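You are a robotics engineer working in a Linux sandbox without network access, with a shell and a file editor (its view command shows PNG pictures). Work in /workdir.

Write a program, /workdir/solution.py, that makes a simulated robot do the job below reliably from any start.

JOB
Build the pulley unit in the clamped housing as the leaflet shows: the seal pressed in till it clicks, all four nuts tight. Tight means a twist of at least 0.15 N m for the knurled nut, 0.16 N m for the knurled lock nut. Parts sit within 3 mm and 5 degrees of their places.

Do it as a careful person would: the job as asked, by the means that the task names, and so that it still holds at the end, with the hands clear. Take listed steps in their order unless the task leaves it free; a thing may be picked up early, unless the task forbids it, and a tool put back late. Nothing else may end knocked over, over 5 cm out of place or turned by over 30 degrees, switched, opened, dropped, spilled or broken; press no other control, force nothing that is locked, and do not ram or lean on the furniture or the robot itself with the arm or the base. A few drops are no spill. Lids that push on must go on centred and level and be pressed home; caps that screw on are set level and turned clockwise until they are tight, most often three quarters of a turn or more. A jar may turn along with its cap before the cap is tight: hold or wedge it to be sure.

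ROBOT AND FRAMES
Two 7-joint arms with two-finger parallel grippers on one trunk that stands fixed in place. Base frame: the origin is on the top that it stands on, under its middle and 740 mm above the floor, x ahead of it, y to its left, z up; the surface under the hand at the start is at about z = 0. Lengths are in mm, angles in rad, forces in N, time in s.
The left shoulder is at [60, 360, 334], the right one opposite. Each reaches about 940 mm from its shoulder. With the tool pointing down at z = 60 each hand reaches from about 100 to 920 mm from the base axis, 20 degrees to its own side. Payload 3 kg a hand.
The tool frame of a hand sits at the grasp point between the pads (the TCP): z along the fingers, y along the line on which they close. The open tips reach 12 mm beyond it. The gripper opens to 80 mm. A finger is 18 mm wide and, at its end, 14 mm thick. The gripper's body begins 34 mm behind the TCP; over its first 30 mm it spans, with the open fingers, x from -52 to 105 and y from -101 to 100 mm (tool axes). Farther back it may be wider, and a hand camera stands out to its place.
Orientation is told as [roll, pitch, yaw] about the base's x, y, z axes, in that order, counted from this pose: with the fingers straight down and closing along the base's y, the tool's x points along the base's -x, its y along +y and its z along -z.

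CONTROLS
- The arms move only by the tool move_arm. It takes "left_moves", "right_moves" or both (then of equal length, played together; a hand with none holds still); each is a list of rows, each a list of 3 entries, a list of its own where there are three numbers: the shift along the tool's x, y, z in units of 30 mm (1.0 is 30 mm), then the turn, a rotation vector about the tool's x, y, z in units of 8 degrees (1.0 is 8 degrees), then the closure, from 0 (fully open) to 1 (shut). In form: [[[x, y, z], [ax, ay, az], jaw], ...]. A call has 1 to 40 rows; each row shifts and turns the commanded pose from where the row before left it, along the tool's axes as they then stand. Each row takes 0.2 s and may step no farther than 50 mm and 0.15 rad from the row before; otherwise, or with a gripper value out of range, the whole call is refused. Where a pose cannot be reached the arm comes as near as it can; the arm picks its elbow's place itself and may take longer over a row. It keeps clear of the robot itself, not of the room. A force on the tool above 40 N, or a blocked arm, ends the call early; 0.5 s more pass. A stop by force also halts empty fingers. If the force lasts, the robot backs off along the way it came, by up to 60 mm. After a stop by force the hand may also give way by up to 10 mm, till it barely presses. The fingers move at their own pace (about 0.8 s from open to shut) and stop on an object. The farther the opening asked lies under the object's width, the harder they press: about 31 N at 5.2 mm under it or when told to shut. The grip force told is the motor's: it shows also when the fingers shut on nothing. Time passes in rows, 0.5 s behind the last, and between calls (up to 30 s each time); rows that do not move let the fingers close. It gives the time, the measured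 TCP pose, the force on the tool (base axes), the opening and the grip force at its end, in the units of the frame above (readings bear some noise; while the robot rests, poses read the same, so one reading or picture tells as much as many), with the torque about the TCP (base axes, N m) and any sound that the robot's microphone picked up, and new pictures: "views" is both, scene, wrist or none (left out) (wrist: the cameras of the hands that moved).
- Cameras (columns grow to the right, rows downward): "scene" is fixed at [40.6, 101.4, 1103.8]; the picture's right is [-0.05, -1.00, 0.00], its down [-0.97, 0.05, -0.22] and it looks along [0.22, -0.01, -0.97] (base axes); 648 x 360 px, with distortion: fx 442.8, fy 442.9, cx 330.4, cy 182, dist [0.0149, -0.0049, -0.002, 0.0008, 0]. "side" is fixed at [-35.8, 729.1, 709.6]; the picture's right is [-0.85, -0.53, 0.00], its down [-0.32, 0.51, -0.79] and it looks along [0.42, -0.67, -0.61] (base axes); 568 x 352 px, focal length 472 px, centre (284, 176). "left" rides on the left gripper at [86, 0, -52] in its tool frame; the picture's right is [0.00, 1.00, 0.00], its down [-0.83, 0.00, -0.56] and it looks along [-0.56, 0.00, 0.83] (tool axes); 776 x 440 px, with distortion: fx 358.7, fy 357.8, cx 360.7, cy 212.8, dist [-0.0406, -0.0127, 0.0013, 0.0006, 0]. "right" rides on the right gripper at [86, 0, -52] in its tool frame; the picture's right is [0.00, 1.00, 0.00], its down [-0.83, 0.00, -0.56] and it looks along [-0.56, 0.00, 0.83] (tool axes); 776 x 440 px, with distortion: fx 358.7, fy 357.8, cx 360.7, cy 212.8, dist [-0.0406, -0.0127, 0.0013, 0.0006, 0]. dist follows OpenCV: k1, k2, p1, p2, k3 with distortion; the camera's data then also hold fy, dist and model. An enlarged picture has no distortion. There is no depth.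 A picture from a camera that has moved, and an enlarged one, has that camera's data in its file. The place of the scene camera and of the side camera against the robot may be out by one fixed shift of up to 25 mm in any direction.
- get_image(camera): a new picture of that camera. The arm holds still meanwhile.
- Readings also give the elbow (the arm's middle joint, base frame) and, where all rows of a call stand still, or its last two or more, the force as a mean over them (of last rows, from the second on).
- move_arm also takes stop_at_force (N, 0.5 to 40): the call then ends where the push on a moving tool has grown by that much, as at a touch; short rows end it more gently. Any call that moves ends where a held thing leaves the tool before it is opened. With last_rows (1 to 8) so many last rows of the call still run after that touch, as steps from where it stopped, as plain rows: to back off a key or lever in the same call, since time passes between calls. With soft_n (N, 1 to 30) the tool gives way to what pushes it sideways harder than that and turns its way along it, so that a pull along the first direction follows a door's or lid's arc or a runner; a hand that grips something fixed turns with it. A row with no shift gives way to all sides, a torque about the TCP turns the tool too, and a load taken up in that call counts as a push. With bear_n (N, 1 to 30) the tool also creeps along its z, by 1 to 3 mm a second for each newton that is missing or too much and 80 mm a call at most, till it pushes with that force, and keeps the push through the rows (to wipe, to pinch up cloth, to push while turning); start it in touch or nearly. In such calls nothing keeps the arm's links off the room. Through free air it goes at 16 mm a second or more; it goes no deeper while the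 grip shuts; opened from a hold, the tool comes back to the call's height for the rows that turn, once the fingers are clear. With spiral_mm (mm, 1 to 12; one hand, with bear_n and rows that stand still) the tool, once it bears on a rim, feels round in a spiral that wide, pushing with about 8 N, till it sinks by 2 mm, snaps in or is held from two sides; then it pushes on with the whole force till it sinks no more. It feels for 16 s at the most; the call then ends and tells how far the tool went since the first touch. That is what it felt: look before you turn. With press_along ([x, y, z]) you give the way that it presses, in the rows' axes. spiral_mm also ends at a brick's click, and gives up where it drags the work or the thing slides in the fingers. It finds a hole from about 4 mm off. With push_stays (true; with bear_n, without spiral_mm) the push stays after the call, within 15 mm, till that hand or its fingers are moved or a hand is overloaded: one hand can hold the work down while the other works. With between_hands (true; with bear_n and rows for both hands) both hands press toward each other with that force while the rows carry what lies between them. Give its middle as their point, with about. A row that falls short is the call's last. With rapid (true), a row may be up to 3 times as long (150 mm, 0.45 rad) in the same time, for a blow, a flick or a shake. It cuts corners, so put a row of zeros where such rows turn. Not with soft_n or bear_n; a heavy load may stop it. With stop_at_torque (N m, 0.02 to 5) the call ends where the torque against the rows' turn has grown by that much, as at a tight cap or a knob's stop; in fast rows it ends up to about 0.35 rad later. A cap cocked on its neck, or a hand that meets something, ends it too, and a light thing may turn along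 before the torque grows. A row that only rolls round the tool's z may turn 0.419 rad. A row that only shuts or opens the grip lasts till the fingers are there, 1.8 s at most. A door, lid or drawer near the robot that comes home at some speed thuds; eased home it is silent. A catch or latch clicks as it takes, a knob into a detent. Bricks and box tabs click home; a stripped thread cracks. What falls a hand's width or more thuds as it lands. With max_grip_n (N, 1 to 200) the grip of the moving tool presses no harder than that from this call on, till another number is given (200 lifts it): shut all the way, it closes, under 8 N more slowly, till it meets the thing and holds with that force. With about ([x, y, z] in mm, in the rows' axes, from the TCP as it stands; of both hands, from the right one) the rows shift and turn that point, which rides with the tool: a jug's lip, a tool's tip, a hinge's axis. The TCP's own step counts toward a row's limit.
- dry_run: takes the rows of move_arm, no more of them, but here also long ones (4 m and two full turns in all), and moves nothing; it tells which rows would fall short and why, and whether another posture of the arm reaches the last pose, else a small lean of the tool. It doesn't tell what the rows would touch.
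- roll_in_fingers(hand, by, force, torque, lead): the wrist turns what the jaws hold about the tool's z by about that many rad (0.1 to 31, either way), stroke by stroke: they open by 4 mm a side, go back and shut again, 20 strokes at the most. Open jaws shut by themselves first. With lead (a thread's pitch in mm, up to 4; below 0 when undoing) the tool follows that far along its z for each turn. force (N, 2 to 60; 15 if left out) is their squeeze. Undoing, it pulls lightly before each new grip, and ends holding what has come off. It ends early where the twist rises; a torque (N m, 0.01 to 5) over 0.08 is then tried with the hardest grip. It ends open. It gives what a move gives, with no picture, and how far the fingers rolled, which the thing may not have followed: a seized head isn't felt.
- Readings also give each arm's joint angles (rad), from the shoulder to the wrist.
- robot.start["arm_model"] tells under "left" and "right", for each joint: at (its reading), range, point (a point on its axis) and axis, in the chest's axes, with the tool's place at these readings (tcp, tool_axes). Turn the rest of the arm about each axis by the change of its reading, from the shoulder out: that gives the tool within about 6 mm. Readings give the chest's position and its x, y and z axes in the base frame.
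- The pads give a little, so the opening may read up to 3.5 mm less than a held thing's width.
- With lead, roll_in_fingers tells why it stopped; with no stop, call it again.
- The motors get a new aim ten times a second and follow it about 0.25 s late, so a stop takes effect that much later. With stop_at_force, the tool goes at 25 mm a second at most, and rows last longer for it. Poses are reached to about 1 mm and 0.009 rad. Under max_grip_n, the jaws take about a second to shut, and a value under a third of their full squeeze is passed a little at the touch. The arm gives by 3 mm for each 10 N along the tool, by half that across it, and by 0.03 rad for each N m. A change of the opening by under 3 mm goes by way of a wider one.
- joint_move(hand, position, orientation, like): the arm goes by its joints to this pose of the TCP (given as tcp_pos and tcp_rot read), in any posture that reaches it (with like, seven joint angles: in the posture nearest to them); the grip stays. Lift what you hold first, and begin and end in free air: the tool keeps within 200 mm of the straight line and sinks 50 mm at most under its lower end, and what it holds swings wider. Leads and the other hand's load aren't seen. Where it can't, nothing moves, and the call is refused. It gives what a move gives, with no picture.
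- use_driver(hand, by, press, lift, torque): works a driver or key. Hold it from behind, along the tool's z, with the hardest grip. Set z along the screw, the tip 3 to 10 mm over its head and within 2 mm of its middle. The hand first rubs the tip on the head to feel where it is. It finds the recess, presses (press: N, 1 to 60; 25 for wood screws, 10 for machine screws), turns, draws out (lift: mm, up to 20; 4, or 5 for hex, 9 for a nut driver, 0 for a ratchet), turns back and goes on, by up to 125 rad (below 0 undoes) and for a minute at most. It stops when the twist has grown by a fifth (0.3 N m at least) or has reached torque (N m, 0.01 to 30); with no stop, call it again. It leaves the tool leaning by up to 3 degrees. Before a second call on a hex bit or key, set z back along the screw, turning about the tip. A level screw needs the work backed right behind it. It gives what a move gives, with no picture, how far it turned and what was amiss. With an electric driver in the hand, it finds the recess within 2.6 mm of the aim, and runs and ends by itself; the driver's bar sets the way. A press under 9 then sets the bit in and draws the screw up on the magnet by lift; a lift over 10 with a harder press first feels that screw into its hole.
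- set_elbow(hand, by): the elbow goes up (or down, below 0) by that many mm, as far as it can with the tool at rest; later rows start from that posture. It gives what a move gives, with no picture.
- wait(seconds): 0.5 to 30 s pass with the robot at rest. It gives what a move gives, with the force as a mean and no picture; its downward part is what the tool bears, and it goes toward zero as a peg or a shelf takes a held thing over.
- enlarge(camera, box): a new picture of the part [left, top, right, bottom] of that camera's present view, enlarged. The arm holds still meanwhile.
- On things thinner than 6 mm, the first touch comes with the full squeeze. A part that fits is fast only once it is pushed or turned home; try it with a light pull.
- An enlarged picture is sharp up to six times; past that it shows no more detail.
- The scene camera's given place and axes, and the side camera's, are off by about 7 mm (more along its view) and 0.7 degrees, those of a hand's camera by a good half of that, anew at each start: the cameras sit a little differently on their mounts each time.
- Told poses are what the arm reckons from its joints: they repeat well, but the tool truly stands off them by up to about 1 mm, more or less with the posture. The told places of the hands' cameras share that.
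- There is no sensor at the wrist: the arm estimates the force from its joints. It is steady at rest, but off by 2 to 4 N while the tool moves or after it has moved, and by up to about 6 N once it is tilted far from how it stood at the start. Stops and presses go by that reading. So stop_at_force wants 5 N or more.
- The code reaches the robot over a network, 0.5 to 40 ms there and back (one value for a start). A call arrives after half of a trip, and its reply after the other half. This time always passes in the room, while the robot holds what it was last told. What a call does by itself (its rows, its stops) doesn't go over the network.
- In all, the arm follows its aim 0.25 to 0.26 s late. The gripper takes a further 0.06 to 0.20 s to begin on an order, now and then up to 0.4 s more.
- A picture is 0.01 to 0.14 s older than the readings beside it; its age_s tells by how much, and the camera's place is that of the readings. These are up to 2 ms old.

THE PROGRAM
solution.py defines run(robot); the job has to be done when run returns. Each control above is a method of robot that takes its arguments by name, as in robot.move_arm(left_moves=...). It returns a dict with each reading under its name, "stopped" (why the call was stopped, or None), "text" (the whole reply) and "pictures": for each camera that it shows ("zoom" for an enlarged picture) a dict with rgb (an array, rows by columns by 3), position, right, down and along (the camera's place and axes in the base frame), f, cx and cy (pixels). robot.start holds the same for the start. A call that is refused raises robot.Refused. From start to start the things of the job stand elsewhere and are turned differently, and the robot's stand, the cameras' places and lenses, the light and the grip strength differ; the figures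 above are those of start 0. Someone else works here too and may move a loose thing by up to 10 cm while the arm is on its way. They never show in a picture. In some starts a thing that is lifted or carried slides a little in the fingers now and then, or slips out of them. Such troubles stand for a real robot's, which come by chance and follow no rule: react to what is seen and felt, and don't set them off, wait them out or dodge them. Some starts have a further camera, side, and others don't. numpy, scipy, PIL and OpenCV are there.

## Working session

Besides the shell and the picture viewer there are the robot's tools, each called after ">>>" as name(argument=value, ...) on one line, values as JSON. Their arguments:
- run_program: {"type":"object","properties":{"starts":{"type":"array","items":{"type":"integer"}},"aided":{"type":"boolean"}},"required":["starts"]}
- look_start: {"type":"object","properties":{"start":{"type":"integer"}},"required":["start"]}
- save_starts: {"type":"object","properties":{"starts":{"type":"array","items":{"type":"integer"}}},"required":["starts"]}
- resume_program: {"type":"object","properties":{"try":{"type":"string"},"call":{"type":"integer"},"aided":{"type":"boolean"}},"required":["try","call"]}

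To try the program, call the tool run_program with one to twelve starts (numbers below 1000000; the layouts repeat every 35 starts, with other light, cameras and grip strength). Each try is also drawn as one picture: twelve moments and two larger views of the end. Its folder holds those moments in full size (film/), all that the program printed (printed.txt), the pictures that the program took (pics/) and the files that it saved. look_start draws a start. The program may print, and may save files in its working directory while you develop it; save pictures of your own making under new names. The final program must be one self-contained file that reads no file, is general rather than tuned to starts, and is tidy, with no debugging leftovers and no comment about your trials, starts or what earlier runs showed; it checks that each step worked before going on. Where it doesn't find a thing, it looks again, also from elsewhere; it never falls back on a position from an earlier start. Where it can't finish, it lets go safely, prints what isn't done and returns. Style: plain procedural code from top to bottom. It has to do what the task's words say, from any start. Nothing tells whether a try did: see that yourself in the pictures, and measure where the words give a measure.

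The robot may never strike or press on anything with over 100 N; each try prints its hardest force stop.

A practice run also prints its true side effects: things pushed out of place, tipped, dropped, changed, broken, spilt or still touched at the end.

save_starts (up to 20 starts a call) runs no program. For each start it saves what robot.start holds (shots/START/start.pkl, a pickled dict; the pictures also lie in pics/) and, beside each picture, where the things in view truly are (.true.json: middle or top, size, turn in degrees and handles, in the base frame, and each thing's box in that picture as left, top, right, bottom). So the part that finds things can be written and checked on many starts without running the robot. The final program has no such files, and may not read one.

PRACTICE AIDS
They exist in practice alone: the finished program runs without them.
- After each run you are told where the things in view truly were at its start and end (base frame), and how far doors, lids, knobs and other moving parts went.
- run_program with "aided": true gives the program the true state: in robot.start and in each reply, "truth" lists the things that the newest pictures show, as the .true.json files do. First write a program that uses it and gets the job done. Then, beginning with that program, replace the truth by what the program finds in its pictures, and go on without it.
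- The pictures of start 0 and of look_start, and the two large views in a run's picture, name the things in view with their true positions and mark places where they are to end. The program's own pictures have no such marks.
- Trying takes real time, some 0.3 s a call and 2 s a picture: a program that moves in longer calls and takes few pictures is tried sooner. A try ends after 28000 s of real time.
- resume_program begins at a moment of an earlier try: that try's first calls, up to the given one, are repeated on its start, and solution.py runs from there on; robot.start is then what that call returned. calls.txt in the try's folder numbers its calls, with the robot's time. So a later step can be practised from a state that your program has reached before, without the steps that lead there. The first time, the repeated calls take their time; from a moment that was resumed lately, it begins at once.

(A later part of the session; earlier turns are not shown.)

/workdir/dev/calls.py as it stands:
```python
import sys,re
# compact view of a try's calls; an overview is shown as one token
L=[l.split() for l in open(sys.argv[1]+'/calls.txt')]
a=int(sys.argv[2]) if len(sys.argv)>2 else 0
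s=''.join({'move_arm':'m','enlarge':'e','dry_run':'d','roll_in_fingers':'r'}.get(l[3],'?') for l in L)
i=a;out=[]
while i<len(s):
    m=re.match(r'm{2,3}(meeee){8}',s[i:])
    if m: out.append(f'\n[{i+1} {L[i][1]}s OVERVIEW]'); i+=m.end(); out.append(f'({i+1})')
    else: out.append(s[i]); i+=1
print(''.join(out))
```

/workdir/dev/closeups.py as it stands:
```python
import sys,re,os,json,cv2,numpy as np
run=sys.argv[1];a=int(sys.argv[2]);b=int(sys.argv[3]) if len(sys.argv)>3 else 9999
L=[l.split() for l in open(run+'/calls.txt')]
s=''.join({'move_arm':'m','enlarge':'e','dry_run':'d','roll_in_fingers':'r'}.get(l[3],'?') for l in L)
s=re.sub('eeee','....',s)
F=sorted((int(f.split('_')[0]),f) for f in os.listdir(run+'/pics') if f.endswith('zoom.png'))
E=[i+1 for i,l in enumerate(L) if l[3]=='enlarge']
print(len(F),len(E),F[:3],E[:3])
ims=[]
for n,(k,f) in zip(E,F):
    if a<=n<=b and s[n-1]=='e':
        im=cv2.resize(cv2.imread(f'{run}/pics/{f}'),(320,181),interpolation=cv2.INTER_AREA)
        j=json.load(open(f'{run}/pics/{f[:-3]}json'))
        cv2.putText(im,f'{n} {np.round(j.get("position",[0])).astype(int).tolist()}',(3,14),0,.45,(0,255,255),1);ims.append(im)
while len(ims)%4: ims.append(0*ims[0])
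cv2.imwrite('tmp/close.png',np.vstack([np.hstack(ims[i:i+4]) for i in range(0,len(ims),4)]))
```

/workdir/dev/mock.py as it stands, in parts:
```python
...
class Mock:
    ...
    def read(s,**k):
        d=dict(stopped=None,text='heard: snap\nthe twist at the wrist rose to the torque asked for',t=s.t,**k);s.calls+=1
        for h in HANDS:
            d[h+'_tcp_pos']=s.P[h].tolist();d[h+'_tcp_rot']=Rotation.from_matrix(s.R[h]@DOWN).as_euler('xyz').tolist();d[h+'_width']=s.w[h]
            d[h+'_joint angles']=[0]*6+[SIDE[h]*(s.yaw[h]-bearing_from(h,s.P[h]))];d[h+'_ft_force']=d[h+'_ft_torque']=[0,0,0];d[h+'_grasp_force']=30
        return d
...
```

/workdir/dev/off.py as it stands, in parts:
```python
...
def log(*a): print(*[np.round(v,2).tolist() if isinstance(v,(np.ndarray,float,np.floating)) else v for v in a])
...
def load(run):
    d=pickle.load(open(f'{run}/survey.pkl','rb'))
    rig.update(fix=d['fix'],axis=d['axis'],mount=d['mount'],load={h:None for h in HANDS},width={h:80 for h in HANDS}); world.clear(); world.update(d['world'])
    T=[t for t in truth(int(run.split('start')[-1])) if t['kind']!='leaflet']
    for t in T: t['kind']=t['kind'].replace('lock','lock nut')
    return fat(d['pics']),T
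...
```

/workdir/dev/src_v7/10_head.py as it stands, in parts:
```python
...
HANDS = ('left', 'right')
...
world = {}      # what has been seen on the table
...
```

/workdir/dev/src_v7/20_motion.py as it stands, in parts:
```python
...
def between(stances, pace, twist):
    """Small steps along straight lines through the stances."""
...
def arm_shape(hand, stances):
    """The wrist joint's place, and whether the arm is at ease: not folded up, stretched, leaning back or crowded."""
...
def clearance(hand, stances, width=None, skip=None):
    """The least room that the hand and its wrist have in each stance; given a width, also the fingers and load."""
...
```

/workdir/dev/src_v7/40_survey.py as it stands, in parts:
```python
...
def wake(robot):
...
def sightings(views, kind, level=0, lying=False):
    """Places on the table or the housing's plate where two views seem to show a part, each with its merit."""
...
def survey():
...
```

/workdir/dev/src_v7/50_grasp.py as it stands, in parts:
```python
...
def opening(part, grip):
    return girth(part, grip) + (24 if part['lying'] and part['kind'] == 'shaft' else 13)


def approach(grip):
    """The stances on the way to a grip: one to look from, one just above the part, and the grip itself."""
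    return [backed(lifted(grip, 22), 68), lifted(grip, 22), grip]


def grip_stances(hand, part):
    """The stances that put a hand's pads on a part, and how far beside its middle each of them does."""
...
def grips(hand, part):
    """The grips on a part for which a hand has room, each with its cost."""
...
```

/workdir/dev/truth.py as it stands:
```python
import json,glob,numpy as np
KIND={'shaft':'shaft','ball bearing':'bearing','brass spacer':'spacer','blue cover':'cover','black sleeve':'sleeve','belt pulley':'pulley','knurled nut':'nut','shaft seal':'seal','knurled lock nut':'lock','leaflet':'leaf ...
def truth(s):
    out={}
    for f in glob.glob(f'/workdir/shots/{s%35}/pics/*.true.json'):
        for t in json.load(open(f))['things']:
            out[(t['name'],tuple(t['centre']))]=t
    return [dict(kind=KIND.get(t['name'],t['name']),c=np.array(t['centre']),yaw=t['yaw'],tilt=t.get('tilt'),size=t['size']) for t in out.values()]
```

```bash
cd /workdir; cmp solution.py dev/final_v7.py && echo same; for s in 242 244 246 247 248 250 251 252 253; do echo == $s; python dev/calls.py runs/046_start$s </dev/null | cut -c1-200; done; python dev/closeups.py runs/046_start248 66 460 </dev/null
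```

```text
same
== 242

[1 1.8s OVERVIEW](43)mmemememememmememememedmemmmmdmmmmmmmememdmemmmmdmemmmmmmememdmemmmmdmemmmmmmememdmemmmmdmemmmmmmemedmemmmmdmemmmmmmememdmemmmmdmemmmmmmememmmmmmmmmmmmmmmrmmemedmemmmmdmemmmmmmeme
[419 1296.0s OVERVIEW](462)mdmmmmmdmmm
[473 1356.2s OVERVIEW](516)mmmmmmdmemmmmdmemmmmmmemedmemmmmdmemmmmmmememmmmmmmmmmmmmmrmrmmemem
== 244

[1 2.9s OVERVIEW](43)mmemememememmememememedmemmmmdmmmmmmmmememdmemmmmdmemmmmmmememdmemmmmdmemmmmmmemedmemmmmdm
[133 245.7s OVERVIEW](176)mdmemmmmdmemmmmmmemedmemmmmdmemmmmmmemedmemmmmdmemmmmmmememmmmmmmmmmmmmmmrmmemedmemmmmdmemmmmmmmememmmmmmmmmmmmmmmrmmemedmemmmmdmemmmmmmememmmmmmmmmmmmmmmmrmmemedmemmmmdmemmm
== 246

[1 2.7s OVERVIEW](43)mmemememememmemememememdmemmmm
[73 116.4s OVERVIEW](116)mdmemmmmdmmmmmmmemedmemmmmdmemmmmmmemedmemmmmdmemmmmmmemedmemmmmdmemmmmmmememdmemmmmdmemmmmmmemedmemmmmdmemmmmmmmememmmmmmmmmmmmmmmrmmemedmemmmmdm
[262 557.3s OVERVIEW](305)mdmemmmmdmemmmmmmmememmmmmmmmmmmmmmmrmmemedmemmmmdmemmmmmmememmmmmmmmmmmmmmmmrmmememdmemmmmdmemmmmmmememmmmmdmemmmmdm
[422 1008.0s OVERVIEW](465)mdmemmmmdmemmmmmmememddmemmmmdmemmmmmmememdmemmmmdmemmmmmmememmmmmmmmmmmmmmrmrmmemem
== 247

[1 1.8s OVERVIEW](43)mmemememememmememememedmemmmmdmmmmmmmmememdmemmmmdmemmmmmmemedmemmmmdmemmmmmmememdmemmmmdmemmmmmmememdmemmmmdmemmmmmmememdmemmmmdmemmmmmmememmmmmmmmmmmmmmmrmmemedmemmmmdmemmmmmmem
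[339 940.7s OVERVIEW](382)mdmemmmmdmemmmmmmememdmemmmmdmemmmmmmememmmmmmmmmmmmmmrmrmmemem
== 248

[1 2.5s OVERVIEW](43)mmemememememmemememememdmemmmmdm
[75 120.3s OVERVIEW](118)
[118 161.5s OVERVIEW](160)
[160 202.9s OVERVIEW](202)
[202 242.8s OVERVIEW](244)
[244 284.1s OVERVIEW](286)
[286 319.7s OVERVIEW](328)
[328 360.5s OVERVIEW](370)
[370 396.1s OVERVIEW](412)
[412 434.2s OVERVIEW](454)mm
== 250

[1 1.8s OVERVIEW](43)mmemememememmemememememdmemmmmdmmmmmmmmemedmemmmmm
[93 169.2s OVERVIEW](136)mdmemmmmdmemmmmmmemedmemmmmdmemmmmmmemedmemmmmdmemmmmmmememdmemmmmdmemmmmmmemedmemmmmdm
[223 400.6s OVERVIEW](266)mmeme
[271 452.9s OVERVIEW](313)mdmemmmmdmemmmmmmememmmmmmmmmmmmmmmrmmemedmemmmmdmemmmmmmememmmmmmmmmmmmmmmrmmemedmemedmmmmmdmmmmmmmm
[414 897.9s OVERVIEW](457)mdmemmmmdmemmmmmmememdmmmmmdmmmmmmmmmmmmm
[498 1033.0s OVERVIEW](541)mdmemmmmdm
[551 1084.0s OVERVIEW](594)mdmemmmmdmemmmmmmememmmmmmmmmmmmmmmrmrmrmmememdmemmmmdmemmmmmmememmmmmmdmemmmmdmemmmmmmemedmemmmmdmemmmmmmememdmemmmmdmemmmmmmememmmmmmmmmmmmmmrmrmmemem
== 251

[1 1.7s OVERVIEW](43)mmemememememmemememememdmemmmmdmmmmmmmmemedmemmmmdmemmmmmmemedmemmmmdmemmmmmmemedmemmmmm
[131 231.2s OVERVIEW](174)mddddmemmmmdmemmmmmmemedmemmmmdmemmmmmmememdmemmmmdmemmmmmmmememmmmmmmmmmmmmmmrmmemedmemmmmdmemmmmmmememmmmmmmmmmmmmmmrmmemedmemmmmdmemmmmmmememmmmmmmmmmmmmmmmrmmememdmemmmmd
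== 252

[1 1.8s OVERVIEW](43)mmemememememmemememememdmemmmmdmmmmmmmmemedmemmmmdmemmmmmmememdmemmmmdmemmmmmmememdmemmmmdm
[134 249.9s OVERVIEW](177)mdmemmmmdmemmmmmmememdmemmmmdmemmmmmmemedmemmmmdmemmmmmmememmmmmmmmmmmmmmmrmmemedmemmmmdmemmmmmmememmmmmmmmmmmmmmmrmmemedmemmmmdmemmmmmmememmmmmmmmmmmmmmmmrmmememdmemmmmdmemm
== 253

[1 1.8s OVERVIEW](43)mmemememememmememememedmemmmmdmmmmmmmememdmemmmmdmemmmmmmemedmemmmmdmemmmmmmemedmemmmmdmemmmmmmememdmemmmmdmemmmmmmemedmemmmmdmemmmmmmmememmmmmmmmmmmmmmmrmrmrmrmmemedmemmmmdmemmmm
[298 881.9s OVERVIEW](341)mddmemmmmdmemmmmmmememmmmmdmemmmmdmemmmmmmemedmemmmmdmemmmmmmemedmemmmmdmemmmmmmememmmmmmmmmmmmmmrmrmmemem
331 331 [(5, '005_zoom.png'), (6, '006_zoom.png'), (7, '007_zoom.png')] [4, 5, 6]
```

View /workdir/runs/046_start248/film.png

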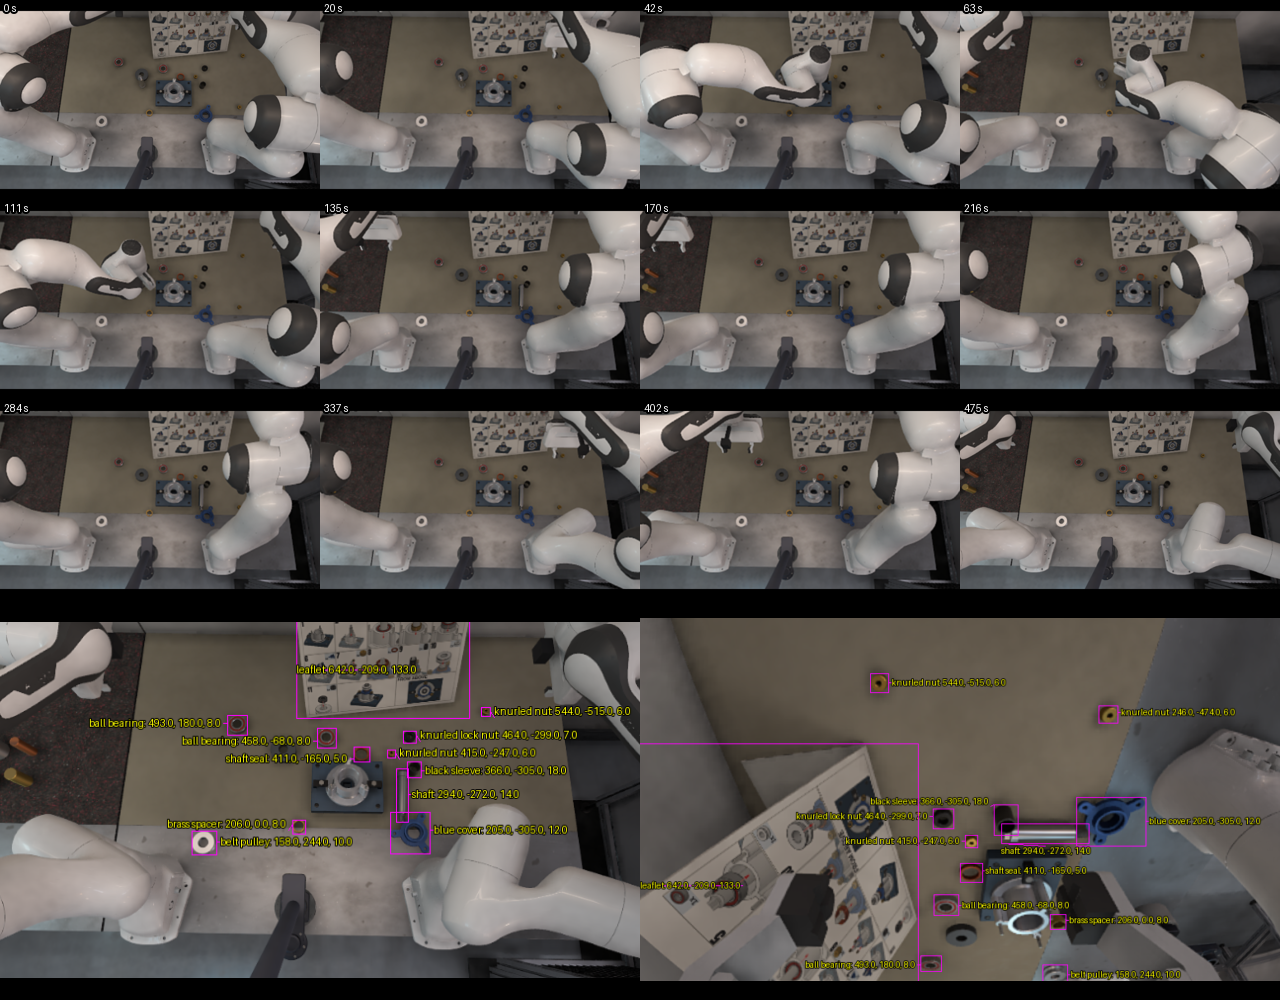

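```bash
cd /workdir; dev/mk.sh <<'E'
def run(robot):
    wake(robot)
    survey()
    for p in world['parts']:
        if p['kind']=='shaft':
            for h in HANDS:
                log('grips',h,len(grips(h,p)))
E
cat dev/off.py; cat dev/src/50_grasp.py | sed -n 1,80p
```

```text
import glob,pickle,sys,time
sys.path.insert(0,'/workdir/dev')
for f in sorted(glob.glob('/workdir/dev/src/*.py')): exec(compile(open(f).read(),f,'exec'))
from truth import truth
def log(*a): print(*[np.round(v,2).tolist() if isinstance(v,(np.ndarray,float,np.floating)) else v for v in a])
def fat(pics):
    for p in pics:
        p['rgb']=cv2.imdecode(p['rgb'],1); p['soft']=cv2.GaussianBlur(np.sqrt(p['rgb'].astype(np.float32)+4)*16,(0,0),.8)
    return pics
def load(run):
    d=pickle.load(open(f'{run}/survey.pkl','rb'))
    rig.update(fix=d['fix'],axis=d['axis'],mount=d['mount'],load={h:None for h in HANDS},width={h:80 for h in HANDS}); world.clear(); world.update(d['world'])
    T=[t for t in truth(int(run.split('start')[-1])) if t['kind']!='leaflet']
    for t in T: t['kind']=t['kind'].replace('lock','lock nut')
    return fat(d['pics']),T
def draw(pic,E,name=None,fix=None,k=1):
    im=cv2.resize(pic['rgb'][:,:,::-1],None,fx=k,fy=k,interpolation=cv2.INTER_CUBIC)
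    for u,v in project(pic,E[:,:3],fix):
        if abs(u)+abs(v)<1e4: cv2.circle(im,(int(((u+.5)*k-.5)*16),int(((v+.5)*k-.5)*16)),14,(0,255,0),-1,cv2.LINE_AA,4)
    if name: cv2.imwrite(name,im)
    return im

# ---------------------------------------------------------------- picking up and holding

def by_faces(part, grip):
    """Whether a grip takes a lying ring by its faces and not by its rim."""
    return bool(part['lying'] and abs(np.sin(grip[3] - part['yaw'])) > .95)


def girth(part, grip):
    return EAR if part['lying'] and part['kind'] == 'cover' else SIZE[part['kind']][by_faces(part, grip)]


def opening(part, grip):
    return girth(part, grip) + (24 if part['lying'] and part['kind'] == 'shaft' else 13)


def approach(grip):
    """The stances on the way to a grip: one to look from, one just above the part, and the grip itself."""
    return [backed(lifted(grip, 22), 68), lifted(grip, 22), grip]


def grip_stances(hand, part):
    """The stances that put a hand's pads on a part, and how far beside its middle each of them does."""
    kind, at, pitches, shifts = part['kind'], part['at'], np.arange(-4, 13) * .075, [0, -5, 5]
    yaws, height = bearing_from(hand, at) + np.arange(*YAW_RANGE[hand], .1), SIZE[kind][2]
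    if part['lying']:
        ways = {'shaft': 2, 'cover': 3}.get(kind, 4)
        yaws = wrist_yaws(hand, at, part['yaw'] + np.arange(ways) * 2 * np.pi / ways)
        height, pitches = max(SIZE[kind][0] / 2, 15), pitches[pitches < .7]
        if kind == 'shaft':
            at, shifts = at + turn(part['yaw']) @ [46, 0, 0], [0]
        if kind == 'cover':
            height, shifts = 20, [52]
    yaw, pitch, shift = (a.ravel() for a in np.meshgrid(yaws, pitches, shifts))
    z = height + 12 * (np.cos(pitch) - 1) + 9 * np.sin(abs(pitch))
    return np.c_[at + np.c_[shift * np.cos(yaw), shift * np.sin(yaw), z], yaw, pitch], shift


def grips(hand, part):
    """The grips on a part for which a hand has room, each with its cost."""
    stances, shifts = grip_stances(hand, part)
    ahead, found = bearing_from(hand, part['at']), []
    reach = np.linalg.norm((part['at'] - SHOULDER[hand]) * FLAT)
    for s, shift in zip(stances, shifts):
        steps = between(approach(s), 23, 1)
        if arm_shape(hand, steps)[1].all():
            room = clearance(hand, steps, opening(part, s), part).min()
            cost = 40 * abs(s[4]) + 2 * abs(s[3] - ahead) + 2.5 * abs(shift) + max(reach - 400, 0) / 25
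            cost += 30 * by_faces(part, s) + np.interp(room, [-4, 0, 4, 20], [100, 25, 0, -8])
            if room > -4:
                found.append((cost, hand, part, s))
    return found


def resembles(hand, grip, others):
    return any(hand == who and abs(grip - like) @ [.02, .02, 0, 1, 4] < .4 for who, like in others)


def plan_grasp(parts):
    """The easiest grip on one of some parts that the arm can reach, if need be only just, and carry on from."""
    options = sorted((option for part in parts for hand in HANDS for option in grips(hand, part)),
                     key=lambda option: option[0])
    for spare in (4, 0):
        refused = list(world['spoilt'])
        for _, hand, part, grip in options:
            if not resembles(hand, grip, refused):
                make_room(hand)
                look, above, low = (moved_out(s, -spare) for s in approach(grip))
                over = np.r_[world['housing'] + 200 * UP, bearing_from(hand, world['housing']), grip[4]]
                if reachable(hand, [*route(hand, stance(hand), look), above, low, above, *route(hand, above, over)]):
                    log('grasp', part['kind'], hand, grip, _, clearance(hand, grip[None], opening(part, grip), part), spare, len(refused))
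                    return hand, part, grip
                refused.append((hand, grip))
    return None


def holds(hand):
    """Whether the fingers are still shut on the part."""
    load = rig['load'][hand]
    return bool(load) and abs(rig['read'][hand + '_width'] - load['width'] + 1.5) < 3.5
```

>>> resume_program(try="runs/046_start248", call=75)

```text
start 248: the program ran to its end; ended at 199 s after 66 calls; force stops 0; side effects: none; picture: runs/047_start248/film.png
truly, at the start (base frame, mm): shaft middle [357.0, 42.0, 73.0], turned -38.0 degrees; ball bearing middle [458.0, -68.0, 8.0], turned -43.0 degrees; ball bearing middle [493.0, 180.0, 8.0], turned -158.0 degrees; brass spacer middle [206.0, 0.0, 8.0], turned -11.0 degrees; blue cover middle [210.0, -297.0, 12.0], turned -111.0 degrees; black sleeve middle [361.0, -281.0, 18.0], turned 138.0 degrees; belt pulley middle [158.0, 244.0, 10.0], turned -90.0 degrees; knurled nut middle [415.0, -247.0, 6.0], turned 93.0 degrees; knurled nut middle [246.0, -474.0, 6.0], turned -71.0 degrees; knurled nut middle [544.0, -515.0, 6.0], turned 1.0 degrees; shaft seal middle [411.0, -165.0, 5.0], turned 144.0 degrees; knurled lock nut middle [464.0, -299.0, 7.0], turned 124.0 degrees; leaflet middle [642.0, -209.0, 133.0], turned -83.0 degrees; shaft holder middle [420.0, 49.0, 8.0], turned -90.0 degrees
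truly, at the end (base frame, mm): shaft middle [294.0, -272.0, 14.0], turned -97.0 degrees; ball bearing middle [458.0, -68.0, 8.0], turned -43.0 degrees; ball bearing middle [493.0, 180.0, 8.0], turned -158.0 degrees; brass spacer middle [206.0, 0.0, 8.0], turned -11.0 degrees; blue cover middle [205.0, -305.0, 12.0], turned -117.0 degrees; black sleeve middle [366.0, -305.0, 18.0], turned 162.0 degrees; belt pulley middle [158.0, 244.0, 10.0], turned -90.0 degrees; knurled nut middle [415.0, -247.0, 6.0], turned 93.0 degrees; knurled nut middle [246.0, -474.0, 6.0], turned -71.0 degrees; knurled nut middle [544.0, -515.0, 6.0], turned 1.0 degrees; shaft seal middle [411.0, -165.0, 5.0], turned 144.0 degrees; knurled lock nut middle [464.0, -299.0, 7.0], turned 124.0 degrees; shaft holder middle [420.0, 49.0, 8.0], turned -90.0 degrees; leaflet middle [642.0, -209.0, 133.0], turned -83.0 degrees
```

```bash
cd /workdir; grep -v "^    #" runs/047_start248/log.txt; cat > tmp/s248.py <<'E'
exec(open('/workdir/dev/off.py').read())
pics,T=load('runs/047_start248')
views=[pics[i:i+4] for i in range(0,32,4)]
for p in sightings(views,'shaft',lying=True): log(p['at'],p['yaw'],p['merit'])
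S=[p for p in world['parts'] if p['kind']=='shaft']
for p in S:
  for hand in HANDS:
    st,_=grip_stances(hand,p)
    for s in st:
        steps=between(approach(s),23,1)
        log(hand,s,arm_shape(hand,steps)[1].all(),clearance(hand,steps,opening(p,s),p).min(),clearance(hand,steps,36,p).min(),clearance(hand,steps).min())
E
python tmp/s248.py </dev/null
```

```text
fixtures 0.62 [310.0, -125.0, 0.0] 0.42 [542.0, -216.0, 0.0] 0.12
cal left [-1.45, -0.29, -2.06, 0.59, 0.24, 0.08, 314.34, -126.33, -0.1, -0.18] 0.79
cal right [-3.02, 3.28, -0.86, 0.23, -0.13, -0.62, 314.53, -126.44, -0.4, 0.03] 0.76
fixtures 0.66 [315.0, -127.5, 0.0] 0.39 [546.0, -224.0, 0.0] 0.14
part holder [417.75, 46.75, 0.0] 0 0.93 
part pulley [156.75, 241.75, 0.0] 0 0.94 
part bearing [456.75, -68.75, 0.0] 0 0.96 
part bearing [491.25, 180.25, 0.0] 0 0.93 
part seal [410.25, -164.75, 0.0] 0 0.95 
part spacer [204.75, 0.25, 0.0] 0 0.95 
part sleeve [365.25, -307.25, 0.0] 0 0.94 
part nut [413.25, -247.25, 0.0] 0 0.96 
part cover [192.75, -301.25, 0.0] -0.47 0.83 
part nut [245.25, -473.75, 0.0] 0 0.92 
part nut [542.25, -512.75, 0.0] 0 0.89 
part lock nut [464.25, -299.75, 0.0] 0 0.8 
part shaft [293.0, -275.0, 0.0] 3.07 0.56 LYING
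grips left 0
grips right 0
[31.0, 277.0, 0.0] 6.07 0.32
[43.0, 261.0, 0.0] 2.72 0.3
[45.0, 261.0, 0.0] 2.72 0.3
[197.0, 205.0, 0.0] 4.75 0.34
[197.0, 239.0, 0.0] 4.75 0.38
[197.0, 309.0, 0.0] 4.75 0.3
[197.0, 311.0, 0.0] 4.75 0.3
[199.0, 205.0, 0.0] 4.75 0.35
[199.0, 239.0, 0.0] 4.75 0.38
[199.0, 309.0, 0.0] 4.75 0.3
[199.0, 311.0, 0.0] 4.75 0.3
[213.0, -65.0, 0.0] 1.61 0.31
[215.0, -65.0, 0.0] 1.61 0.31
[247.0, -261.0, 0.0] 6.21 0.31
[247.0, -259.0, 0.0] 6.21 0.3
[249.0, -261.0, 0.0] 6.21 0.32
[249.0, -259.0, 0.0] 6.21 0.3
[269.0, -273.0, 0.0] 2.93 0.43
[271.0, -273.0, 0.0] 2.93 0.43
[275.0, 469.0, 0.0] 0.0 0.31
[275.0, 471.0, 0.0] 0.0 0.3
[277.0, 469.0, 0.0] 0.0 0.31
[277.0, 471.0, 0.0] 0.0 0.3
[293.0, -275.0, 0.0] 3.07 0.56
[307.0, -275.0, 0.0] 6.21 0.51
[395.0, -101.0, 0.0] 1.75 0.31
[397.0, -101.0, 0.0] 1.75 0.31
[579.0, 471.0, 0.0] 3.14 0.31
[581.0, 471.0, 0.0] 3.14 0.31
[615.0, 471.0, 0.0] 3.14 0.33
left [247.11, -271.79, 17.12, -0.07, -0.3] False 3.67 6.35 -6.51
left [247.11, -271.79, 17.12, -3.21, -0.3] True -8.52 -8.52 -41.13
left [247.11, -271.79, 16.71, -0.07, -0.22] False 3.56 6.71 -11.02
left [247.11, -271.79, 16.71, -3.21, -0.22] True -5.34 -5.34 -38.82
left [247.11, -271.79, 16.21, -0.07, -0.15] False 3.46 6.94 -15.29
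left [247.11, -271.79, 16.21, -3.21, -0.15] False -0.97 -0.97 -33.47
left [247.11, -271.79, 15.64, -0.07, -0.08] False 3.38 6.39 -19.2
left [247.11, -271.79, 15.64, -3.21, -0.08] False 3.28 4.17 -24.41
left [247.11, -271.79, 15.0, -0.07, 0.0] False 3.32 5.86 -22.51
left [247.11, -271.79, 15.0, -3.21, 0.0] False 3.32 5.86 -24.0
left [247.11, -271.79, 15.64, -0.07, 0.08] False 3.28 4.17 -24.99
left [247.11, -271.79, 15.64, -3.21, 0.08] False 3.38 6.39 -17.35
left [247.11, -271.79, 16.21, -0.07, 0.15] False -0.97 -0.97 -33.47
left [247.11, -271.79, 16.21, -3.21, 0.15] False 3.46 6.94 -18.54
left [247.11, -271.79, 16.71, -0.07, 0.22] True -5.34 -5.34 -38.82
left [247.11, -271.79, 16.71, -3.21, 0.22] False 3.56 6.71 -24.74
left [247.11, -271.79, 17.12, -0.07, 0.3] True -8.52 -8.52 -41.13
left [247.11, -271.79, 17.12, -3.21, 0.3] False 3.67 6.35 -17.75
left [247.11, -271.79, 17.46, -0.07, 0.38] True -10.08 -10.08 -44.27
left [247.11, -271.79, 17.46, -3.21, 0.38] False 3.79 6.0 -20.27
left [247.11, -271.79, 17.72, -0.07, 0.45] True -10.08 -10.08 -47.1
left [247.11, -271.79, 17.72, -3.21, 0.45] False 3.94 5.38 -27.53
left [247.11, -271.79, 17.89, -0.07, 0.52] True -10.17 -10.17 -37.83
left [247.11, -271.79, 17.89, -3.21, 0.52] False 4.1 4.25 -35.1
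left [247.11, -271.79, 17.99, -0.07, 0.6] True -9.56 -9.56 -28.95
left [247.11, -271.79, 17.99, -3.21, 0.6] False 0.97 0.97 -31.05
left [247.11, -271.79, 17.99, -0.07, 0.68] True -10.1 -10.1 -23.96
left [247.11, -271.79, 17.99, -3.21, 0.68] False -3.85 -3.85 -22.99
right [247.11, -271.79, 17.12, -0.07, -0.3] False 3.67 6.35 -6.51
right [247.11, -271.79, 17.12, 3.07, -0.3] False -8.52 -8.52 -41.13
right [247.11, -271.79, 16.71, -0.07, -0.22] False 3.56 6.71 -11.02
right [247.11, -271.79, 16.71, 3.07, -0.22] False -5.34 -5.34 -38.82
right [247.11, -271.79, 16.21, -0.07, -0.15] False 3.46 6.94 -15.29
right [247.11, -271.79, 16.21, 3.07, -0.15] False -0.97 -0.97 -33.47
right [247.11, -271.79, 15.64, -0.07, -0.08] False 3.38 6.39 -19.2
right [247.11, -271.79, 15.64, 3.07, -0.08] False 3.28 4.17 -24.41
right [247.11, -271.79, 15.0, -0.07, 0.0] False 3.32 5.86 -22.51
right [247.11, -271.79, 15.0, 3.07, 0.0] False 3.32 5.86 -24.0
right [247.11, -271.79, 15.64, -0.07, 0.08] False 3.28 4.17 -24.99
right [247.11, -271.79, 15.64, 3.07, 0.08] False 3.38 6.39 -17.35
right [247.11, -271.79, 16.21, -0.07, 0.15] False -0.97 -0.97 -33.47
right [247.11, -271.79, 16.21, 3.07, 0.15] False 3.46 6.94 -18.54
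right [247.11, -271.79, 16.71, -0.07, 0.22] False -5.34 -5.34 -38.82
right [247.11, -271.79, 16.71, 3.07, 0.22] False 3.56 6.71 -24.74
right [247.11, -271.79, 17.12, -0.07, 0.3] False -8.52 -8.52 -41.13
right [247.11, -271.79, 17.12, 3.07, 0.3] False 3.67 6.35 -17.75
right [247.11, -271.79, 17.46, -0.07, 0.38] False -10.08 -10.08 -44.27
right [247.11, -271.79, 17.46, 3.07, 0.38] False 3.79 6.0 -20.27
right [247.11, -271.79, 17.72, -0.07, 0.45] True -10.08 -10.08 -47.1
right [247.11, -271.79, 17.72, 3.07, 0.45] False 3.94 5.38 -27.53
right [247.11, -271.79, 17.89, -0.07, 0.52] True -10.17 -10.17 -37.83
right [247.11, -271.79, 17.89, 3.07, 0.52] False 4.1 4.25 -35.1
right [247.11, -271.79, 17.99, -0.07, 0.6] True -9.56 -9.56 -28.95
right [247.11, -271.79, 17.99, 3.07, 0.6] False 0.97 0.97 -31.05
right [247.11, -271.79, 17.99, -0.07, 0.68] True -10.1 -10.1 -23.96
right [247.11, -271.79, 17.99, 3.07, 0.68] False -3.85 -3.85 -22.99
```

```bash
cd /workdir; cat dev/mock.py; cat dev/mock_stubs.py | head -70; cat dev/src/50_grasp.py | sed -n 125,215p
```

```text
# kinematic stand-in for the robot: finds crashes and checks the planner. usage: mock.py layouts...
exec(open('/workdir/dev/off.py').read())
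import truth as TT
draw=dump=experiment=lambda *a,**k:None;keep=lambda v:0
class Mock:
    class Refused(Exception): pass
    def __init__(s):
        s.start=pickle.load(open('/workdir/shots/0/start.pkl','rb'));s.t=0;s.calls=0;s.minroom=(99,)
        s.P={h:np.array(s.start[h+'_tcp_pos']) for h in HANDS};s.R={h:DOWN.copy() for h in HANDS};s.w={h:80 for h in HANDS};s.yaw={h:0 for h in HANDS}
    def read(s,**k):
        d=dict(stopped=None,text='heard: snap\nthe twist at the wrist rose to the torque asked for',t=s.t,**k);s.calls+=1
        for h in HANDS:
            d[h+'_tcp_pos']=s.P[h].tolist();d[h+'_tcp_rot']=Rotation.from_matrix(s.R[h]@DOWN).as_euler('xyz').tolist();d[h+'_width']=s.w[h]
            d[h+'_joint angles']=[0]*6+[SIDE[h]*(s.yaw[h]-bearing_from(h,s.P[h]))];d[h+'_ft_force']=d[h+'_ft_torque']=[0,0,0];d[h+'_grasp_force']=30
        return d
    def move_arm(s,**k):
        for h in HANDS:
            rows=k.get(h+'_moves',[]);assert len(rows)<=40
            for a,b,c in rows:
                b=np.radians(8)*np.array(b);assert np.linalg.norm(a)*30<=50 and 0<=c<=1,(a,c)
                assert np.linalg.norm(b)<=.15 or (np.linalg.norm(a)==0 and not b[:2].any() and abs(b[2])<=.419),b
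                s.P[h]=s.P[h]+s.R[h]@a*30;s.R[h]=s.R[h]@Rotation.from_rotvec(b).as_matrix();s.t+=.2
                e=Rotation.from_matrix(s.R[h]@DOWN).as_euler('xyz');s.yaw[h]=nearest(e[2],s.yaw[h]);s.w[h]=80*(1-c) if c<1 else SIZE[s.kind][0]-1
                rel=SIDE[h]*(s.yaw[h]-bearing_from(h,s.P[h]))
                if not -3.65<rel<2.08: s.minroom=(-99,'wrist',h,s.P[h].round(),round(rel,2))
                if 'housing' in world and np.linalg.norm((s.P[h]-world['housing'])[:2])>75 and s.P[h][2]<300:
                    near=min(world['parts'],key=lambda p:np.linalg.norm((p['at']-s.P[h])[:2]),default=None)
                    r=clearance(h,np.r_[s.P[h],s.yaw[h],e[1]][None],s.w[h],near if near and near['kind']==s.kind else None)[0]
                    if r<s.minroom[0]: s.minroom=(round(float(r),1),s.kind,h,s.P[h].round().tolist())
        return s.read()
    def dry_run(s,**k): return dict(text='')
    def roll_in_fingers(s,**k): return s.read()
    def wait(s,**k): return s.read()
    def enlarge(s,camera,box):
        m=rig['mount'][camera];A=s.R[camera]@m['axes'];k=776/(box[2]-box[0]);assert 0<=box[0]<box[2]<=776 and 0<=box[1]<box[3]<=440,box
        return s.read(pictures={'zoom':dict(rgb=np.random.randint(90,110,(440,776,3),np.uint8),position=s.P[camera]+s.R[camera]@m['at'],right=A[:,0],down=A[:,1],along=A[:,2],f=m['f']*k,cx=(m['centre'][0]-box[0])*k,cy=(m['centre'][1]-box[1])*k)})
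HY={}
def layout(n):
    T=TT.truth(n);L=[t for t in T if t['kind']=='leaflet'][0];y0=np.radians(L['yaw']+90);world['leaflet']=[L['c']*FLAT+turn(y0)@[-96,0,0],y0]
    ho=[t for t in T if t['kind']=='holder'];H=pickle.load(open('/workdir/tmp/housings.pkl','rb'))[n]
    world['housing']=np.r_[H,0.];rig['axis']={h:world['housing'] for h in HANDS};world['parts']=[]
    for t in T:
        k=t['kind'].replace('lock','lock nut')
        if k in SIZE:
            p=dict(kind=k,at=t['c']*FLAT,yaw=np.radians(t['yaw']),lying=k=='shaft' and t['c'][2]<50,merit=1)
            if p['lying']: p['yaw']+=np.pi/2
            if k=='cover': p['at']=p['at']+turn(p['yaw'])@COVER_OFF;p['yaw']+=COVER_YAW
            world['parts'].append(p)
COVER_OFF=np.array([0,-12.,0]);COVER_YAW=np.pi/2
exec(open('/workdir/dev/mock_stubs.py').read())
for n in map(int,sys.argv[1:]):
    robot=Mock();robot.kind='shaft';notes=[];t0=time.time()
    def log(*a):
        if a[0]=='grasp' and (abs(a[3][4])>.01 or a[5][0]<6): notes.append(f'{a[1][:3]} p{a[3][4]:.2f} r{a[5][0]:.0f}')
    survey=lambda:layout(n)
    run(robot);print(n,f'{robot.t:.0f}s',robot.calls,robot.minroom,*notes,f'cpu{time.time()-t0:.0f}',flush=True)
import os
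FULL=os.environ.get('FULL')
_locate,_slide,_height,_fetch=locate,note_slide,place_seen,fetch
def locate(hand,part):
    if FULL: _locate(hand,dict(part))
    return True
def note_slide(hand):
    if FULL: _slide(hand)
def place_seen(hand,kind,spot,seat):
    global search,colour_likeness
    S=search;colour_likeness=lambda *a:1
    if not FULL: search=lambda pics,m,c,*a,**k:(.5,c,0)
    _height(hand,kind,spot,seat);search=S
    return rig['axis'][hand]+spot+seat*UP
def fetch(kind):
    rig['robot'].kind=kind;return _fetch(kind)
_aside=set_aside
def set_aside(hand,*a):
    load=rig['load'][hand];_aside(hand,*a)
    if load:
        s=stance(hand);world['parts'].append(dict(kind=load['kind'],at=backed(s,-68)[:3]*FLAT,yaw=0,lying=False,merit=1));print('aside',world['parts'][-1])
def find_parts(v): pass
def sift(p): return p
    if load['kind'] == 'cover':
        ear = tool_axes(s) @ load['axes'][:, 0]
        s[3] -= nearest(np.arctan2(ear[1], ear[0]), 0, 2 * np.pi / 3)
    s[:3] = place - tool_axes(s) @ load['at']
    return s


def empty_spot(hand, pitches):
    """A spot ahead of the hand's shoulder with room and reach to spare, also at some pitches; and the stance for it."""
    options = []
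    for x, y, aside in itertools.product(range(380, 461, 20), range(140, 441, 20), (0, -1.5, 1.5)):
        spot = np.array([x, y * SIDE[hand], 0.])
        end = holding_stance(hand, spot, bearing_from(hand, spot) + aside)
        stances = np.array([end, *[[*spot[:2], 18, end[3], pitch] for pitch in pitches]])
        room = min(gap(spot, world['parts']), 120) + 10 * min(clearance(hand, stances).min(), 10)
        if arm_shape(hand, stances)[1].all():
            options.append((20 * abs(aside) - room, spot, stances))
    options.sort(key=lambda option: option[0])
    for _, spot, stances in options:
        way = route(hand, stance(hand), lifted(stances[0], 30))
        if reachable(hand, way + [stances[0]] + [moved_out(s, -35) for s in stances[1:]]):
            log('set aside', stances[0], _, clearance(hand, stances))
            return spot, stances[0]
    return options[0][1], options[0][2][0]


def set_aside(hand, middles=()):
    """Sets down the part that a hand still holds, and tips it a quarter turn for each given height of its middle."""
    if holds(hand):
        spot, end = empty_spot(hand, TIPPING if middles else ())
        travel(hand, lifted(end, 30))
        move(hand, lifted(end, -9), pace=3, stop_at_force=8)
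        for middle in middles:
            grip = np.r_[spot[:2], max(middle, 18), end[3], TIPPING[0]]
            end = np.r_[spot + turn(end[3]) @ [grip[2] - middle, 0, 20], end[3], TIPPING[1]]
            set_jaws(hand, rig['load'][hand]['width'] + 8)
            move(hand, lifted(stance(hand), 4), grip, pace=3, twist=.08)
            set_jaws(hand, 0)
            move(hand, lifted(grip, 25), lifted(end, 25), pace=8, twist=.08)
            move(hand, lifted(end, -4), pace=3, stop_at_force=8)
        let_go(hand)
        move(hand, *approach(end)[1::-1], pace=20)
    let_go(hand)


def swing(hand, goals, grip_force, pitch, underside):
    """Carries a part so lightly gripped that it swings down; from then on it is upright at the given pitch."""
    move(hand, *goals, pace=6, twist=.06, rest=4, max_grip_n=grip_force)
    play(hand, [row(hand)] * 3, max_grip_n=200)
    axes = (turn(0, pitch) @ DOWN).T
    rig['load'][hand].update(at=axes @ underside, axes=axes)


def stand_up(hand, part):
    """Sets a lying part upright: a ring by tipping it, the shaft and the cover by letting them swing.

    A ring that is so hemmed in that only its faces can be gripped is just moved into the open.
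    """
    ahead, rig['width'][hand] = bearing_from(hand, part['at']), 80
    travel(hand, raised(hand, np.r_[part['at'] + turn(ahead) @ [42, 0, 150], ahead, .6], 0))
    plan = locate(hand, part) and plan_grasp([part])
    if not (plan and travel(plan[0], approach(plan[2])[0]) and grasp(*plan)):
        return
    (hand, _, grip), middles = plan, []
    if part['lying'] and part['kind'] == 'shaft':
        swing(hand, [lifted(grip, 135)], 9, grip[4] - .14 * np.cos(grip[3] - part['yaw']), -119 * UP)
    elif part['lying'] and part['kind'] == 'cover':
        way = route(hand, lifted(grip, 240), np.array([420, 330 * SIDE[hand], 260, 0, 1.25]))
        swing(hand, way, 3, -.32, [52, 0, -13])
    else:
        move(hand, approach(grip)[1], pace=10)
        middles = [SIZE[part['kind']][0] / 2] * (part['lying'] and not by_faces(part, grip))
    set_aside(hand, middles)


def fetch(kind):
    """Picks up a part of a kind, looking over the table again where that fails; gives the hand that holds it."""
    for _ in range(8):
        plan = plan_grasp([part for part in world['parts'] if part['kind'] == kind])
        if plan and not plan[1]['lying'] and pick(*plan):
            return plan[0]
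        if plan and plan[1]['lying']:
            stand_up(*plan[:2])
        find_parts(overview())
    raise Trouble(f'the {kind} cannot be found or picked up')


def note_slide(hand):
    """Looks how far the held part has slid down between the fingers, and how far the cover has turned there."""
    load, (at, R) = rig['load'][hand], pose(hand)
    model, base = MODEL[load['kind']], at + R @ load['at']
```

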